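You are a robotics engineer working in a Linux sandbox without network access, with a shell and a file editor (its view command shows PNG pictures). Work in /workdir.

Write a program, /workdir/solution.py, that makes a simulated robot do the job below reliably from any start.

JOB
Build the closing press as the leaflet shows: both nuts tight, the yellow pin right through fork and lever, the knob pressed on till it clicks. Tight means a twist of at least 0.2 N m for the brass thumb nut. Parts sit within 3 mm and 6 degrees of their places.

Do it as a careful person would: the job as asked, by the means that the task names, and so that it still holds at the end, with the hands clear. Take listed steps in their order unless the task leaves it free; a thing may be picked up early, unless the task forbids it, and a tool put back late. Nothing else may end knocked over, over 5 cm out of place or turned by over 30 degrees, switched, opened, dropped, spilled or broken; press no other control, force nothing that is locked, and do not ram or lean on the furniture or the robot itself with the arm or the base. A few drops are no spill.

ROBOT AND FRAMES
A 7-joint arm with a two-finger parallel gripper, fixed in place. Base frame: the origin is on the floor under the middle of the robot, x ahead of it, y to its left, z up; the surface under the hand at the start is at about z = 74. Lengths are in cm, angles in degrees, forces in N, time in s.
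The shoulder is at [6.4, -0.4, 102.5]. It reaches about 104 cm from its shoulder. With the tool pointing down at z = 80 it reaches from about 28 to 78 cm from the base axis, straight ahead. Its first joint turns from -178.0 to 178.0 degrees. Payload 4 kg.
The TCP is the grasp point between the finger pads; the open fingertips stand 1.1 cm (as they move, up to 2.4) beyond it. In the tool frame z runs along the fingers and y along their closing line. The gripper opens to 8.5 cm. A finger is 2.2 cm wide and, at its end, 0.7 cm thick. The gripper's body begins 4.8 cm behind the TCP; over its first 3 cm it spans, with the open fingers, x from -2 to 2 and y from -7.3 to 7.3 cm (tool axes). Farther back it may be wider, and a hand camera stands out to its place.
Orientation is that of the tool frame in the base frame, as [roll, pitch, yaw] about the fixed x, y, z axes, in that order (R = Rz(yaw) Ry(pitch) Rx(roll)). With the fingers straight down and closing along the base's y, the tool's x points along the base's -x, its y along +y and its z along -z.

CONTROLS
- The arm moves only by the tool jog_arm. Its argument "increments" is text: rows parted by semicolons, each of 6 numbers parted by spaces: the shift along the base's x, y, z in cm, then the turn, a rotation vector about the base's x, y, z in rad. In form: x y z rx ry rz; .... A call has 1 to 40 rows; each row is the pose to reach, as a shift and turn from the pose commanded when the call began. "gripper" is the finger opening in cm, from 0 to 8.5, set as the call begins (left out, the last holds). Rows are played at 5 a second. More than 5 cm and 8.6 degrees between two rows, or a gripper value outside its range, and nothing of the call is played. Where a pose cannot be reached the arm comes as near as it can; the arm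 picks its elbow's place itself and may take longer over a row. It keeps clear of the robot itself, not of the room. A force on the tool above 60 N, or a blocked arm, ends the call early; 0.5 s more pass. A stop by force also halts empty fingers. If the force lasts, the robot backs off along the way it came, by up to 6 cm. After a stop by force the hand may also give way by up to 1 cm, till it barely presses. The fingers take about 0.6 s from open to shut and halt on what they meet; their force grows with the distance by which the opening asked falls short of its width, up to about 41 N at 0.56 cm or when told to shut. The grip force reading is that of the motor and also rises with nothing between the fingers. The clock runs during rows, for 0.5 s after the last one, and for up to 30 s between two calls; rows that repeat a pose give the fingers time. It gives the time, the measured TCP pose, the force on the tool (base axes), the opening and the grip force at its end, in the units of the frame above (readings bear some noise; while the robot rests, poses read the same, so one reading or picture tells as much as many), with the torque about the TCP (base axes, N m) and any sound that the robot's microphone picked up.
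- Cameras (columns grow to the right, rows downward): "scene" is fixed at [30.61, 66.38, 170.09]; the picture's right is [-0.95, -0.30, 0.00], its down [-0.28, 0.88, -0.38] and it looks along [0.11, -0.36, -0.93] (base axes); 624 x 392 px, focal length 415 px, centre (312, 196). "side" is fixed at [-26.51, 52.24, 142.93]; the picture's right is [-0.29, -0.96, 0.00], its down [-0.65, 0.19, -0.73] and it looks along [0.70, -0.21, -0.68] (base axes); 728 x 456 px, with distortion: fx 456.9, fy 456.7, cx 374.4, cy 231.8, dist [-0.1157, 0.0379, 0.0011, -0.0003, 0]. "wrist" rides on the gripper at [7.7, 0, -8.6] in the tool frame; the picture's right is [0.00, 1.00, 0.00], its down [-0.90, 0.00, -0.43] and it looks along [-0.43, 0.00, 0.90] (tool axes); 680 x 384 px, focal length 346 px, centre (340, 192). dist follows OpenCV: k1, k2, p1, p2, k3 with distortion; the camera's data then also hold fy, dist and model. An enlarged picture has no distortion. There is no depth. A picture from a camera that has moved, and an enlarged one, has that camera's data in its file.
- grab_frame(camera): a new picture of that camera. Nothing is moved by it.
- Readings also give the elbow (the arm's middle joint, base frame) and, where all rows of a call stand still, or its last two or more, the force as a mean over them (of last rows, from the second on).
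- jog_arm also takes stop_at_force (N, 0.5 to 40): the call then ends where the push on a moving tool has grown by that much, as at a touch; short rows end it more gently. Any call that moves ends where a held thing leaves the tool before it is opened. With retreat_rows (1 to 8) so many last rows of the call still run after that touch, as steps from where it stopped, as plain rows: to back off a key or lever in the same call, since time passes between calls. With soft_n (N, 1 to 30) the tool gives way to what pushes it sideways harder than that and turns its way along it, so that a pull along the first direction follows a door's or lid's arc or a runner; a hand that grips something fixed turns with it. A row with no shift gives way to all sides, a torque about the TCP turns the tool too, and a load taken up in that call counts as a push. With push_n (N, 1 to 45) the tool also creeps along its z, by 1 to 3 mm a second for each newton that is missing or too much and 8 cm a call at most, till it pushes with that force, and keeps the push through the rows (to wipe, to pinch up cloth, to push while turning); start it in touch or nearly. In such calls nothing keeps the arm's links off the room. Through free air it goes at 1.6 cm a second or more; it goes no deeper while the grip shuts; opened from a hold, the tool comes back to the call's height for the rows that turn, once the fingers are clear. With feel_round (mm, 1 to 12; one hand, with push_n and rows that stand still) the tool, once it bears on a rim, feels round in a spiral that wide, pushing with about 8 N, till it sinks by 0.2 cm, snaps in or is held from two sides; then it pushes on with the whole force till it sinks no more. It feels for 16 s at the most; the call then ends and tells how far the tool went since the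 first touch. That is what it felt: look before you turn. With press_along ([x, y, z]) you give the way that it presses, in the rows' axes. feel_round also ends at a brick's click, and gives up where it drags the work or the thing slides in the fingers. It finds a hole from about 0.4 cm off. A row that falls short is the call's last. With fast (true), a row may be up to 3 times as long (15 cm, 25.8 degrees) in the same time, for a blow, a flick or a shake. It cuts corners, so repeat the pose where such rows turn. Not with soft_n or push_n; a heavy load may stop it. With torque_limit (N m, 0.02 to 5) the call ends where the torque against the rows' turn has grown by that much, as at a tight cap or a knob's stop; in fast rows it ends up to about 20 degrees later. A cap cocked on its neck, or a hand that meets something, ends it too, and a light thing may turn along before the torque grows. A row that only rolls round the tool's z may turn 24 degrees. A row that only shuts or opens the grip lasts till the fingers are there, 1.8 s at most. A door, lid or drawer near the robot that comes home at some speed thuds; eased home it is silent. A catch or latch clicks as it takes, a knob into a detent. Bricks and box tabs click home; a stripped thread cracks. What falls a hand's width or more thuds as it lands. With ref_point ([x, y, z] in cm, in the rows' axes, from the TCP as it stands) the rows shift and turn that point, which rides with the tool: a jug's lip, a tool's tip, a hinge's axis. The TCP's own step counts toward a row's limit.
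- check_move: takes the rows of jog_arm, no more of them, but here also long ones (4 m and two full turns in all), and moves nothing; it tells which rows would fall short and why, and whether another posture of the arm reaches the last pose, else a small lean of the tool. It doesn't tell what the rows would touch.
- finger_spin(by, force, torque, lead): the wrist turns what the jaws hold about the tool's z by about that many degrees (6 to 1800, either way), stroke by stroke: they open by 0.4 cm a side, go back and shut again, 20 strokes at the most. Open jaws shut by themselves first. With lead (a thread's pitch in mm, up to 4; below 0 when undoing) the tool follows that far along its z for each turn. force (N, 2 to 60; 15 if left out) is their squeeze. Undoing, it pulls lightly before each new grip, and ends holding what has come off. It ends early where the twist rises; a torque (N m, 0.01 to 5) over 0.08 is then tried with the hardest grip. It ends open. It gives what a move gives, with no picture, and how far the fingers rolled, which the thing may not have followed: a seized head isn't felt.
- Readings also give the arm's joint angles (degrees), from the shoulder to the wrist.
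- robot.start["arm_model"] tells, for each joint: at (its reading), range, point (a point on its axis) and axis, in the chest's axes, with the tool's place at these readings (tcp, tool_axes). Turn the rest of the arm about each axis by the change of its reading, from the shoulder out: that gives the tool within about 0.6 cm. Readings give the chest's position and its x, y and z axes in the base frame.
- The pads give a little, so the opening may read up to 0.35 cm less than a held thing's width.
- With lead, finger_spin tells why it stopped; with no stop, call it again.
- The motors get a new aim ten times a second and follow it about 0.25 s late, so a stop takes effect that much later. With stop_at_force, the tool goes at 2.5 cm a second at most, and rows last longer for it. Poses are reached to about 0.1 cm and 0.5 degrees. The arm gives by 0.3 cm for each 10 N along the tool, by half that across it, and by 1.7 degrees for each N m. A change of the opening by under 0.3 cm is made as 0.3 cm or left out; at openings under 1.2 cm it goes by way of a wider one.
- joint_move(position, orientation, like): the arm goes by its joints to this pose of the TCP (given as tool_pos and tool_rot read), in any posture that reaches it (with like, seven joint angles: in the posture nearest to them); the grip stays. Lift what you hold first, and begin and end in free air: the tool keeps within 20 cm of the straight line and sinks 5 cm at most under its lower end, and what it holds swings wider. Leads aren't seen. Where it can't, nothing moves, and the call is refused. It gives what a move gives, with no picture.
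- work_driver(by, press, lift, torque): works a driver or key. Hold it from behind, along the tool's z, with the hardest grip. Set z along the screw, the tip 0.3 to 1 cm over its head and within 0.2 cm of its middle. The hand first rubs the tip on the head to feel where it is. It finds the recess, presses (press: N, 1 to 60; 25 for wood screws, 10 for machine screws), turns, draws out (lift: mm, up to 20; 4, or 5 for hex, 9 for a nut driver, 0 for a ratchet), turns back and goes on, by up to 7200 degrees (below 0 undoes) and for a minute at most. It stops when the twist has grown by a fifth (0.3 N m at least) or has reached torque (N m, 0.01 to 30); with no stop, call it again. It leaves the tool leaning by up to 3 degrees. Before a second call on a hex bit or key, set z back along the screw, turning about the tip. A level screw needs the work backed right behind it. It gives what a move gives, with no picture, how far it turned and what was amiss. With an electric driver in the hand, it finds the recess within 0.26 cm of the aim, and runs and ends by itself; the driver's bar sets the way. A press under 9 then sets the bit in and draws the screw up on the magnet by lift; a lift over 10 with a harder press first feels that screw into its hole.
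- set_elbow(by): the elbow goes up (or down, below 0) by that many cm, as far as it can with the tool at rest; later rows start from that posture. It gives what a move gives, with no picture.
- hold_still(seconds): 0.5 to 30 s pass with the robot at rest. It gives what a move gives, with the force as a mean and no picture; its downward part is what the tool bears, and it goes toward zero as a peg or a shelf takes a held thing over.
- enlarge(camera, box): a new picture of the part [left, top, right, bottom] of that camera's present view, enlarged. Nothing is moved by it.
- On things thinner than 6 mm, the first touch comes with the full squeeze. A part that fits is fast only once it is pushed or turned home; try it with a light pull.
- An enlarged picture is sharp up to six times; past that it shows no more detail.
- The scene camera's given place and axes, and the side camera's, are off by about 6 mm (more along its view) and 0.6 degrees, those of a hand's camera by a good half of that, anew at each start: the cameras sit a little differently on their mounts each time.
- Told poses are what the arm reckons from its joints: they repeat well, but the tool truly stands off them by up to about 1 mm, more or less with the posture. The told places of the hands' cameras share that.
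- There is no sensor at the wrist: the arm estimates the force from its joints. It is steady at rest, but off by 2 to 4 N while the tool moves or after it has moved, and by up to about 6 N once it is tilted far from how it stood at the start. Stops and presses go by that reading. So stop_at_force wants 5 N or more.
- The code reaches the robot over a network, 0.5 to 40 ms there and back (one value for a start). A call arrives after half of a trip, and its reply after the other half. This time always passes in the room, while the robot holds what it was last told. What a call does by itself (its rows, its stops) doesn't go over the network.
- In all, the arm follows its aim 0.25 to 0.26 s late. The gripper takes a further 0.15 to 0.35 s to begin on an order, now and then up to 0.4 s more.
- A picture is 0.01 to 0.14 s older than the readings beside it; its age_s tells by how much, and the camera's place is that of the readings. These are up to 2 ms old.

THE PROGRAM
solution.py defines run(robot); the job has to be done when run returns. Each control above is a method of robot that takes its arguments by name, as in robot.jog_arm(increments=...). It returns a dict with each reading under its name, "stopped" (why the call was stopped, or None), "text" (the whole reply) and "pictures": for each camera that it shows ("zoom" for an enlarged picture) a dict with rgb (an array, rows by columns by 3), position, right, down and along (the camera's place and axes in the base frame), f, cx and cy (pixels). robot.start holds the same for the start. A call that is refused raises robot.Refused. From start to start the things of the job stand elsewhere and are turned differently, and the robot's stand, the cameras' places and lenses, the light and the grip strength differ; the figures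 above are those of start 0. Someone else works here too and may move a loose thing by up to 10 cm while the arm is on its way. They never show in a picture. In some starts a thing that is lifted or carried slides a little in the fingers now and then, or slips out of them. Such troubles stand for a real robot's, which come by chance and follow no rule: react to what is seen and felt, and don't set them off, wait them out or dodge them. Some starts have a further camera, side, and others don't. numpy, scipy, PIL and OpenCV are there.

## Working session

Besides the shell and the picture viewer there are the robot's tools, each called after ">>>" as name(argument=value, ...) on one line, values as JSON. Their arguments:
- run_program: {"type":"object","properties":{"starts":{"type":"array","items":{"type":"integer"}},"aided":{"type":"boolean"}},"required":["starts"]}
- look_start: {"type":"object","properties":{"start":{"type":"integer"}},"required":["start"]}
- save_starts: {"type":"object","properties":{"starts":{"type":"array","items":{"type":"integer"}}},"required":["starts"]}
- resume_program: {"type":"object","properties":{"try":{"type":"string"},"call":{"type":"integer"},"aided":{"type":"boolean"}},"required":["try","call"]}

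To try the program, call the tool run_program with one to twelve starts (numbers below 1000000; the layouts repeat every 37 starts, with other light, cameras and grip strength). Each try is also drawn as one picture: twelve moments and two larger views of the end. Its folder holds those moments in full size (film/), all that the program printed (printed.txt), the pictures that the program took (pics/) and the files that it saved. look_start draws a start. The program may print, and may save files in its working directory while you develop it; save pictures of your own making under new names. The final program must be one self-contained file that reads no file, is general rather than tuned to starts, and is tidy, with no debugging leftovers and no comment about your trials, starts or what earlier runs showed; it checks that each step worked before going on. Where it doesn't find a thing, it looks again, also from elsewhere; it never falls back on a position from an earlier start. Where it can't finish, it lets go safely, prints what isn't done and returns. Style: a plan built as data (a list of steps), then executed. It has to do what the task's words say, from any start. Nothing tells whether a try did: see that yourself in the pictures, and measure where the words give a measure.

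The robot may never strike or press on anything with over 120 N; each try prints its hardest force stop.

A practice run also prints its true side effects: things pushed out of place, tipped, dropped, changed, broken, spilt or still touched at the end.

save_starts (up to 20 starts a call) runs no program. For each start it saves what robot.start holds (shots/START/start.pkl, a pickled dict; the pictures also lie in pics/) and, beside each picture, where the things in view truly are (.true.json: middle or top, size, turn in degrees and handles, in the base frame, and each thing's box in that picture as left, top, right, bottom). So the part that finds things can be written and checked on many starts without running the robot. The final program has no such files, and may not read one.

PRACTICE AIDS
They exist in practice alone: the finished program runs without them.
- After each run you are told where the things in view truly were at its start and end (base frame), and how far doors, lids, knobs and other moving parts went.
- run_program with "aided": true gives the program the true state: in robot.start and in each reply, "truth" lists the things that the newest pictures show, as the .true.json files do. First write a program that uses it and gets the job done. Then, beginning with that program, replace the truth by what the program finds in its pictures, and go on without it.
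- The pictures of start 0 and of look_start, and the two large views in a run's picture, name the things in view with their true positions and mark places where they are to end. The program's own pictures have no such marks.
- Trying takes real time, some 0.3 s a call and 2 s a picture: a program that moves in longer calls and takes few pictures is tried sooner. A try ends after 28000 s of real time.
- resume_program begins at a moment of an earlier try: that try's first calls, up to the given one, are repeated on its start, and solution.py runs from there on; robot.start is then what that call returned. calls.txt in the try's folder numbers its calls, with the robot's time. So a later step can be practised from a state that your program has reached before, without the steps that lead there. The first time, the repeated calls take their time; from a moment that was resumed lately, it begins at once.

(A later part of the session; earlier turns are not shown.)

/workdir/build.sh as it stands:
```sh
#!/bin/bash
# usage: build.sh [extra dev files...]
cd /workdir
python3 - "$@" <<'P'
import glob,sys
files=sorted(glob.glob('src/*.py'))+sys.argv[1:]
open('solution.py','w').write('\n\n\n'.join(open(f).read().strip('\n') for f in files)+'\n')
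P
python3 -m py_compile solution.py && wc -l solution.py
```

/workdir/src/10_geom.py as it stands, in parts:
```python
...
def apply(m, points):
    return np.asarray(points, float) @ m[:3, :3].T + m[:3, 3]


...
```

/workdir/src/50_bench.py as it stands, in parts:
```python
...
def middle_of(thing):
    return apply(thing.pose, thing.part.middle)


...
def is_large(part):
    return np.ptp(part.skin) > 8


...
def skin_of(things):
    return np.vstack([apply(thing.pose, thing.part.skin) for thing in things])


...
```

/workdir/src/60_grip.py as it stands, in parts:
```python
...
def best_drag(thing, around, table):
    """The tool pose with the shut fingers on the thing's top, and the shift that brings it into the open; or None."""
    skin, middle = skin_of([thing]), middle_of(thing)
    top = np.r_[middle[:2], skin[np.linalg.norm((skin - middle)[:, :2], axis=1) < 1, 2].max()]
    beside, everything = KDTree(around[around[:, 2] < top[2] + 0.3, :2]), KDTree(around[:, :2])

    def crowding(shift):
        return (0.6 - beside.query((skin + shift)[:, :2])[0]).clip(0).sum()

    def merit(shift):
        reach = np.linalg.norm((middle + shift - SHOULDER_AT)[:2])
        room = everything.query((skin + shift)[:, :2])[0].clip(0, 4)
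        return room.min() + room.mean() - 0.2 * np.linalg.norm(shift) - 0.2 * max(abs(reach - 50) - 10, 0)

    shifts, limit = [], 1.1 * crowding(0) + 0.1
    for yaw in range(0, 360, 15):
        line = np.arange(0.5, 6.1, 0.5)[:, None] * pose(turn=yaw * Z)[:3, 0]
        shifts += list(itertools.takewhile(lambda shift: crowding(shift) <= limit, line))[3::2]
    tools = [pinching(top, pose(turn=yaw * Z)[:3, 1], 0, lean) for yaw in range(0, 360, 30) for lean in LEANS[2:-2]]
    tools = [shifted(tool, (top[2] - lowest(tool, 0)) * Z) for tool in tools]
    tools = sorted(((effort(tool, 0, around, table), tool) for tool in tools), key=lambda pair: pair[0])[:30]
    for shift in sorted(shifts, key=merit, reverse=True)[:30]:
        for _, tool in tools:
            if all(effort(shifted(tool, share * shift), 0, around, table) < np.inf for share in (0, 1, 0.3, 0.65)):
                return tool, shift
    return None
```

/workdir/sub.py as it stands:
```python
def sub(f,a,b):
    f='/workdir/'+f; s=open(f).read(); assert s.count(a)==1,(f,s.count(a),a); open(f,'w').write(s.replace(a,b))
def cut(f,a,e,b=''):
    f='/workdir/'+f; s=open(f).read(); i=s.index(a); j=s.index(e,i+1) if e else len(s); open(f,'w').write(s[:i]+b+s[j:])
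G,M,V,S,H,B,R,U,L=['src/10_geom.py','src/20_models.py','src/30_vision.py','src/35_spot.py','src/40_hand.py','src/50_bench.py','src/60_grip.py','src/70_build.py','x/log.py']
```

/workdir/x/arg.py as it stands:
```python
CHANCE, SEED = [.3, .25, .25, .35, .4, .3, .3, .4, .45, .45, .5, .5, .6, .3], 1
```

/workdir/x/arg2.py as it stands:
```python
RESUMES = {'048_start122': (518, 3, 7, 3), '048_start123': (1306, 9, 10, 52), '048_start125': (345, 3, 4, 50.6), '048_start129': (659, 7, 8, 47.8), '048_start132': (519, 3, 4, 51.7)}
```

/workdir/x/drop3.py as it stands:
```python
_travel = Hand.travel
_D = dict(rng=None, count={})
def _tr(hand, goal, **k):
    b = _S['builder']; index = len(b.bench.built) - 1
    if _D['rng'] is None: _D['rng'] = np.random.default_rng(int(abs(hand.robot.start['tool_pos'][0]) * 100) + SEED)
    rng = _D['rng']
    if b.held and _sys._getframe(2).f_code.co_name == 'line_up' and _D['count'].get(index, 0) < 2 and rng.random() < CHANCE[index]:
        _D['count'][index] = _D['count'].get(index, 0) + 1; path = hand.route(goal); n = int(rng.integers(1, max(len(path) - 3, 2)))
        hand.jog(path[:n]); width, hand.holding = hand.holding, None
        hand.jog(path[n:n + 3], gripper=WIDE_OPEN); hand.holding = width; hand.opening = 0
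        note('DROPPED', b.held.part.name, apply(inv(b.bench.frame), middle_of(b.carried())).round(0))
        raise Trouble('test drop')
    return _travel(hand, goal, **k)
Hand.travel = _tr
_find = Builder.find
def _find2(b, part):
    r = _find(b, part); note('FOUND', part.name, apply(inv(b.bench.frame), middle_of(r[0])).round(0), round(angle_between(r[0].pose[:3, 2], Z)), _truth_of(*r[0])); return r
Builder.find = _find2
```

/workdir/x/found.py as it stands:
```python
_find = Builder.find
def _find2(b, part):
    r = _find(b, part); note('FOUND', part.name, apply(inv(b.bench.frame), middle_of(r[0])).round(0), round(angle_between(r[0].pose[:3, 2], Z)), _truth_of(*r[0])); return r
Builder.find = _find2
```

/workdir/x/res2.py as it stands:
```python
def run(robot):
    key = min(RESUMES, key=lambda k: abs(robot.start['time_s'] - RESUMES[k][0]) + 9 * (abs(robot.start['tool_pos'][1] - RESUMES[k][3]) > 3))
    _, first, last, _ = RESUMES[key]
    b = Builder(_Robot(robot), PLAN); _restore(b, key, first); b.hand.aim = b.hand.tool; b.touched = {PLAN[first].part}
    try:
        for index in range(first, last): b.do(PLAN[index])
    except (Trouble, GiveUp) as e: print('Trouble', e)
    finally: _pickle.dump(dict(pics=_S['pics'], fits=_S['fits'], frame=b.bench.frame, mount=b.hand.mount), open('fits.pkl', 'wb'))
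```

>>> resume_program(try="048_start129", call=348, aided=true)

```text
start 129: the program ran to its end; ended at 1116 s after 155 calls; force stops 0; side effects: none; picture: runs/054_start129/film.png
truly, at the start (base frame, cm): brass die middle [32.2, 61.1, 75.1], turned 112.0 degrees; ram bar middle [6.9, 55.2, 74.7], turned -40.0 degrees; black punch middle [40.2, 42.4, 75.9], turned 131.0 degrees; blue bridge middle [27.6, 23.0, 76.5], turned 99.0 degrees; push rod middle [35.8, 36.1, 75.9], turned 144.0 degrees; steel lever middle [5.4, 48.8, 75.4], turned -143.0 degrees; yellow pivot pin middle [51.9, 41.9, 74.9], turned 9.0 degrees; return spring middle [5.9, 40.5, 76.2], turned 130.0 degrees; red spacer middle [29.7, 81.0, 75.0], turned 17.0 degrees; return spring middle [25.2, 44.9, 76.2], turned -24.0 degrees; red spacer middle [0.0, 47.3, 75.0], turned -69.0 degrees; black ball knob middle [13.2, 35.6, 75.3], turned 168.0 degrees; brass thumb nut middle [12.0, 63.4, 74.7], turned -46.0 degrees; brass thumb nut middle [19.4, 48.7, 74.7], turned -15.0 degrees; grey outlet spout middle [3.3, 73.8, 78.3], turned -45.0 degrees; red catch cup middle [-4.6, 66.1, 76.4], turned -45.0 degrees
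truly, at the end (base frame, cm): brass die middle [28.6, 50.6, 75.9], turned 136.0 degrees; ram bar middle [28.6, 50.6, 80.8], turned -45.0 degrees; black punch middle [28.6, 50.6, 80.6], turned 117.0 degrees; blue bridge middle [29.9, 51.9, 86.1], turned -45.0 degrees; push rod middle [35.8, 36.1, 75.9], turned 144.0 degrees; steel lever middle [5.4, 48.8, 75.4], turned -143.0 degrees; yellow pivot pin middle [52.3, 41.6, 74.9], turned 16.0 degrees; return spring middle [24.8, 54.4, 77.8], turned 4.0 degrees; red spacer middle [24.7, 54.4, 82.5], turned 106.0 degrees; return spring middle [32.5, 46.7, 77.8], turned -11.0 degrees; red spacer middle [32.5, 46.7, 82.5], turned -99.0 degrees; black ball knob middle [13.2, 35.6, 75.3], turned 168.0 degrees; brass thumb nut middle [12.0, 63.4, 74.7], turned -46.0 degrees; brass thumb nut middle [19.4, 48.7, 74.7], turned -15.0 degrees; pin rack middle [47.6, 36.9, 75.1], turned -31.0 degrees; leaflet middle [52.4, 66.1, 87.3], turned -47.0 degrees
```

```bash
cd /workdir && grep "FOUND\|DRAG\|TROUBLE\|clearing\|DONE\|drag\| grip " runs/054_start129/log.txt | cut -c1-190
```

```text
FOUND bridge [10.  1.  4.] 9 truth-fit [0.01 0.11 0.1 ] tilt 9 yaw -2.0
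 no grip fetch bridge
 no grip shift bridge
DRAG bridge [ 3.86 -1.03  0.  ]
  #374 t775  hover<drag<shift  p[36.61, 43.75, 84.8] F[1.1, -1.4, -0.5] w0.0 q3=22 q7=-71  
  #375 t778  drag<shift<fetch {'stop_at_force': 7} p[36.66, 43.75, 82.71] F[0.1, -1.9, 0.9] w0.0 q3=22 q7=-70 stopped in row 14: touch 
  #376 t779  drag<shift<fetch  p[36.66, 43.76, 82.7] F[-0.4, -2.9, 5.5] w0.0 q3=22 q7=-70  
  #377 t783  drag<shift<fetch {'stop_at_force': 12} p[40.52, 42.71, 82.36] F[-1.3, -1.0, -0.5] w0.0 q3=21 q7=-67  
  #378 t784  let_go<drag<shift  p[40.47, 42.73, 84.86] F[0.3, -1.3, -1.1] w0.0 q3=22 q7=-68  
FOUND bridge [10.  1.  4.] 9 truth-fit [0.02 0.03 0.14] tilt 9 yaw -2.0
 no grip fetch bridge
 no grip shift bridge
DRAG bridge [ 3.86 -1.03  0.  ]
  #388 t818  hover<drag<shift  p[36.63, 43.85, 84.82] F[0.3, -1.0, -1.1] w0.0 q3=23 q7=-71  
  #389 t821  drag<shift<fetch {'stop_at_force': 7} p[36.68, 43.81, 82.73] F[-0.4, -2.4, -0.7] w0.0 q3=22 q7=-70 stopped in row 14: touch 
  #390 t822  drag<shift<fetch  p[36.69, 43.81, 82.72] F[-1.1, -3.5, 3.9] w0.0 q3=22 q7=-70  
  #391 t826  drag<shift<fetch {'stop_at_force': 12} p[40.52, 42.8, 82.38] F[-0.3, -0.6, -1.0] w0.0 q3=22 q7=-67  
  #392 t827  let_go<drag<shift  p[40.54, 42.81, 84.89] F[0.5, -1.0, -1.7] w0.0 q3=22 q7=-67  
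FOUND bridge [11.  1.  4.] 9 truth-fit [0.02 0.07 0.2 ] tilt 9 yaw -2.0
 no grip fetch bridge
 no grip shift bridge
DRAG bridge [ 2.6 -1.5  0. ]
  #402 t862  hover<drag<shift  p[37.08, 43.92, 84.65] F[1.5, -1.3, -0.8] w0.0 q3=24 q7=-69  
  #403 t865  drag<shift<fetch {'stop_at_force': 7} p[37.08, 43.92, 82.7] F[0.1, -2.5, 0.3] w0.0 q3=23 q7=-69 stopped in row 14: touch 
  #404 t866  drag<shift<fetch  p[37.1, 43.93, 82.69] F[-1.4, -4.3, 7.0] w0.0 q3=23 q7=-69  
  #405 t869  drag<shift<fetch {'stop_at_force': 12} p[39.67, 42.41, 82.31] F[0.4, -1.4, -1.1] w0.0 q3=23 q7=-66  
  #406 t870  let_go<drag<shift  p[39.69, 42.46, 84.85] F[1.0, -1.4, -2.1] w0.0 q3=23 q7=-67  
FOUND bridge [11.  2.  4.] 8 truth-fit [-0.03  0.04  0.12] tilt 9 yaw -2.0
 no grip fetch bridge
 no grip shift bridge
DRAG bridge [ 2.6 -1.5  0. ]
  #415 t906  hover<drag<shift  p[37.5, 43.78, 84.61] F[0.7, 0.2, -0.7] w0.0 q3=18 q7=-43  
  #416 t909  drag<shift<fetch {'stop_at_force': 7} p[37.52, 43.86, 82.07] F[0.8, -1.6, 0.8] w0.0 q3=17 q7=-42  
  #417 t910  drag<shift<fetch  p[37.52, 43.86, 82.06] F[-0.4, -3.6, 6.7] w0.0 q3=17 q7=-42  
  #418 t913  drag<shift<fetch {'stop_at_force': 12} p[40.1, 42.32, 81.65] F[0.8, -1.2, -0.3] w0.0 q3=17 q7=-39  
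  #419 t914  let_go<drag<shift  p[40.09, 42.36, 84.16] F[0.2, -1.4, -2.4] w0.0 q3=17 q7=-40  
FOUND bridge [11.  2.  4.] 8 truth-fit [-0.03  0.14  0.18] tilt 9 yaw -3.0
 no grip fetch bridge
 no grip shift bridge
DRAG bridge [ 2.6 -1.5  0. ]
  #429 t952  hover<drag<shift  p[37.91, 43.76, 84.58] F[1.2, -3.0, -0.5] w0.0 q3=8 q7=-49  
  #430 t955  drag<shift<fetch {'stop_at_force': 7} p[37.9, 43.75, 82.02] F[0.9, -1.8, 1.2] w0.0 q3=8 q7=-48  
  #431 t956  drag<shift<fetch  p[37.9, 43.74, 82.02] F[-0.2, -3.8, 6.9] w0.0 q3=8 q7=-48  
  #432 t959  drag<shift<fetch {'stop_at_force': 12} p[40.5, 42.18, 81.55] F[0.5, -0.7, -1.2] w0.0 q3=8 q7=-45  
  #433 t960  let_go<drag<shift  p[40.5, 42.22, 84.08] F[0.2, -1.4, -0.6] w0.0 q3=8 q7=-46  
TROUBLE the bridge cannot be gripped for its seat
FOUND bridge [12.  2.  4.] 8 truth-fit [-0.01  0.09  0.17] tilt 8 yaw -3.0
 no grip fetch bridge
 no grip shift bridge
DRAG bridge [ 2.6 -1.5  0. ]
  #443 t995  hover<drag<shift  p[38.21, 43.68, 84.56] F[0.5, -1.2, -0.5] w0.0 q3=-4 q7=4  
  #444 t998  drag<shift<fetch {'stop_at_force': 7} p[38.22, 43.66, 82.18] F[0.4, -2.6, 3.2] w0.0 q3=-4 q7=4  
  #445 t999  drag<shift<fetch  p[38.23, 43.64, 81.97] F[-0.1, -2.3, 5.1] w0.0 q3=-4 q7=4  
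  #446 t1002  drag<shift<fetch {'stop_at_force': 12} p[40.77, 42.13, 81.62] F[1.0, -1.5, -0.9] w0.0 q3=-4 q7=7  
  #447 t1004  let_go<drag<shift  p[40.86, 42.16, 84.18] F[0.2, -0.7, -1.8] w0.0 q3=-4 q7=7  
FOUND bridge [12.  2.  3.] 7 truth-fit [0.02 0.08 0.2 ] tilt 7 yaw -3.0
 no grip fetch bridge
 no grip shift bridge
DRAG bridge [ 1.41 -1.41  0.  ]
  #456 t1041  hover<drag<shift  p[38.63, 43.69, 83.41] F[0.6, -1.1, -1.0] w0.0 q3=-19 q7=61  
  #457 t1047  drag<shift<fetch {'stop_at_force': 7} p[38.67, 43.66, 78.69] F[0.3, -1.2, 0.3] w0.0 q3=-18 q7=60 stopped in row 27: touch 
  #458 t1048  drag<shift<fetch  p[38.67, 43.67, 78.69] F[-0.7, -2.5, 5.0] w0.0 q3=-18 q7=60  
  #459 t1050  drag<shift<fetch {'stop_at_force': 12} p[40.08, 42.32, 78.3] F[-0.3, -0.9, 0.1] w0.0 q3=-18 q7=62  
  #460 t1051  let_go<drag<shift  p[40.13, 42.28, 80.86] F[-0.7, -0.1, -0.2] w0.0 q3=-19 q7=62  
FOUND bridge [13.  3.  3.] 3 truth-fit [-0.02  0.06  0.16] tilt 3 yaw -4.0
 grip fetch bridge cost 35 pick [33. -0. -0.] place [-19.  -0.  -0.] r 56.624 11946 cpu 0.05
DONE 7 call 486
```

```bash
cd /workdir && python3 - <<'E'
from sub import *
sub(R,"""    skin, middle = skin_of([thing]), middle_of(thing)
    top =""","""    part, skin = thing.part, skin_of([thing])
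    middle = apply(thing.pose, part.solids[0].mid if is_large(part) else part.middle)
    top =""")
E
./build.sh x/log.py x/arg2.py x/found.py x/res2.py
```

```text
2036 solution.py
```

>>> resume_program(try="048_start129", call=348, aided=true)

```text
start 129: the program ran to its end; ended at 984 s after 111 calls; force stops 0; side effects: none; picture: runs/055_start129/film.png
truly, at the start (base frame, cm): brass die middle [32.2, 61.1, 75.1], turned 112.0 degrees; ram bar middle [6.9, 55.2, 74.7], turned -40.0 degrees; black punch middle [40.2, 42.4, 75.9], turned 131.0 degrees; blue bridge middle [27.6, 23.0, 76.5], turned 99.0 degrees; push rod middle [35.8, 36.1, 75.9], turned 144.0 degrees; steel lever middle [5.4, 48.8, 75.4], turned -143.0 degrees; yellow pivot pin middle [51.9, 41.9, 74.9], turned 9.0 degrees; return spring middle [5.9, 40.5, 76.2], turned 130.0 degrees; red spacer middle [29.7, 81.0, 75.0], turned 17.0 degrees; return spring middle [25.2, 44.9, 76.2], turned -24.0 degrees; red spacer middle [0.0, 47.3, 75.0], turned -69.0 degrees; black ball knob middle [13.2, 35.6, 75.3], turned 168.0 degrees; brass thumb nut middle [12.0, 63.4, 74.7], turned -46.0 degrees; brass thumb nut middle [19.4, 48.7, 74.7], turned -15.0 degrees; grey outlet spout middle [3.3, 73.8, 78.3], turned -45.0 degrees; red catch cup middle [-4.6, 66.1, 76.4], turned -45.0 degrees
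truly, at the end (base frame, cm): brass die middle [28.6, 50.6, 75.9], turned 136.0 degrees; ram bar middle [28.6, 50.6, 80.8], turned -45.0 degrees; black punch middle [28.6, 50.6, 80.6], turned 117.0 degrees; blue bridge middle [29.9, 51.8, 86.1], turned -45.0 degrees; push rod middle [35.8, 36.1, 75.9], turned 144.0 degrees; steel lever middle [5.4, 48.8, 75.4], turned -143.0 degrees; yellow pivot pin middle [52.1, 41.7, 74.9], turned 12.0 degrees; return spring middle [24.8, 54.4, 77.8], turned 4.0 degrees; red spacer middle [24.7, 54.4, 82.5], turned 106.0 degrees; return spring middle [32.5, 46.7, 77.8], turned -11.0 degrees; red spacer middle [32.5, 46.7, 82.5], turned -99.0 degrees; black ball knob middle [13.2, 35.6, 75.3], turned 168.0 degrees; brass thumb nut middle [12.0, 63.4, 74.7], turned -46.0 degrees; brass thumb nut middle [19.4, 48.7, 74.7], turned -15.0 degrees; pin rack middle [47.3, 37.0, 75.1], turned -30.0 degrees; leaflet middle [52.4, 66.1, 87.3], turned -47.0 degrees
```

```bash
cd /workdir && grep "FOUND\|DRAG\|TROUBLE\|clearing\|DONE\|drag<\| grip " runs/055_start129/log.txt | cut -c1-170
```

```text
FOUND bridge [10.  1.  4.] 9 truth-fit [0.02 0.1  0.11] tilt 9 yaw -2.0
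 no grip fetch bridge
 no grip shift bridge
DRAG bridge [ 3.86 -1.03  0.  ]
  #373 t769  hover<drag<shift  p[36.28, 41.79, 83.69] F[-0.9, -1.4, -0.7] w0.0 q3=-4 q7=38  
  #374 t775  drag<shift<fetch {'stop_at_force': 7} p[36.26, 41.8, 78.81] F[0.8, -2.5, 0.3] w0.0 q3=-4 q7=38 stopped in row 27: touch 
  #375 t776  drag<shift<fetch  p[36.28, 41.81, 78.79] F[-0.3, -4.5, 6.5] w0.0 q3=-5 q7=38  
  #376 t780  drag<shift<fetch {'stop_at_force': 12} p[40.24, 40.78, 78.42] F[1.0, 0.1, 0.9] w0.0 q3=-5 q7=42  
  #377 t781  let_go<drag<shift  p[40.22, 40.76, 80.97] F[0.8, -1.1, -1.0] w0.0 q3=-5 q7=42  
FOUND bridge [11.  2.  4.] 8 truth-fit [0.01 0.1  0.14] tilt 9 yaw -1.0
 no grip fetch bridge
 no grip shift bridge
DRAG bridge [ 2.9  -0.78  0.  ]
  #386 t818  hover<drag<shift  p[37.25, 41.79, 83.68] F[0.7, -0.8, -0.1] w0.0 q3=-6 q7=37  
  #387 t824  drag<shift<fetch {'stop_at_force': 7} p[37.21, 41.79, 78.74] F[0.1, -1.3, -1.3] w0.0 q3=-6 q7=37 stopped in row 27: touch 
  #388 t825  drag<shift<fetch  p[37.22, 41.8, 78.73] F[-1.4, -3.8, 5.9] w0.0 q3=-6 q7=37  
  #389 t828  drag<shift<fetch {'stop_at_force': 12} p[40.13, 40.96, 78.38] F[-1.1, -1.8, 0.0] w0.0 q3=-7 q7=40  
  #390 t829  let_go<drag<shift  p[40.15, 41.01, 80.91] F[0.8, -0.4, -1.3] w0.0 q3=-7 q7=40  
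FOUND bridge [12.  3.  3.] 7 truth-fit [-0.07  0.04  0.15] tilt 7 yaw -1.0
 no grip fetch bridge
 no grip shift bridge
DRAG bridge [ 1.73 -1.    0.  ]
  #399 t864  hover<drag<shift  p[38.44, 41.95, 83.57] F[1.0, -2.3, -1.3] w0.0 q3=-8 q7=32  
  #400 t870  drag<shift<fetch {'stop_at_force': 7} p[38.45, 41.88, 78.66] F[0.5, -1.5, 0.3] w0.0 q3=-7 q7=32 stopped in row 27: touch 
  #401 t871  drag<shift<fetch  p[38.46, 41.9, 78.65] F[-0.3, -2.8, 5.0] w0.0 q3=-7 q7=32  
  #402 t874  drag<shift<fetch {'stop_at_force': 12} p[40.15, 40.98, 78.47] F[-1.9, -2.3, 3.5] w0.0 q3=-8 q7=34  
  #403 t875  let_go<drag<shift  p[40.18, 40.9, 80.81] F[0.3, -1.5, -1.8] w0.0 q3=-8 q7=34  
FOUND bridge [12.  3.  3.] 7 truth-fit [-0.02  0.12  0.08] tilt 7 yaw -1.0
 no grip fetch bridge
 no grip shift bridge
DRAG bridge [ 0.52 -1.93  0.  ]
  #412 t909  hover<drag<shift  p[39.25, 41.72, 83.37] F[0.8, -1.1, -0.8] w0.0 q3=-10 q7=32  
  #413 t915  drag<shift<fetch {'stop_at_force': 7} p[39.28, 41.71, 78.6] F[1.0, -2.3, 1.5] w0.0 q3=-10 q7=31 stopped in row 27: touch 
  #414 t916  drag<shift<fetch  p[39.29, 41.71, 78.6] F[0.1, -3.6, 6.1] w0.0 q3=-10 q7=31  
  #415 t919  drag<shift<fetch {'stop_at_force': 12} p[39.8, 39.75, 78.22] F[0.3, -1.3, 0.0] w0.0 q3=-10 q7=32  
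  #416 t920  let_go<drag<shift  p[39.77, 39.79, 80.78] F[-0.5, -1.4, -0.6] w0.0 q3=-10 q7=32  
FOUND bridge [13.  3.  3.] 3 truth-fit [-0.03  0.05  0.08] tilt 3 yaw -1.0
 grip fetch bridge cost 79 pick [ 36.   9. -12.] place [-20.  -5. -14.] r 56.285 12141 cpu 0.374
DONE 7 call 442
```

```bash
cd /workdir && cp -r src /tmp/src_ctx11b && echo "CHANCE, SEED = [.3, .25, .25, .35, .4, .3, .3, .4, .45, .45, .5, .5, .6, .3], 2" > x/arg.py && ./build.sh x/log.py x/arg.py x/drop3.py
```

```text
2040 solution.py
```

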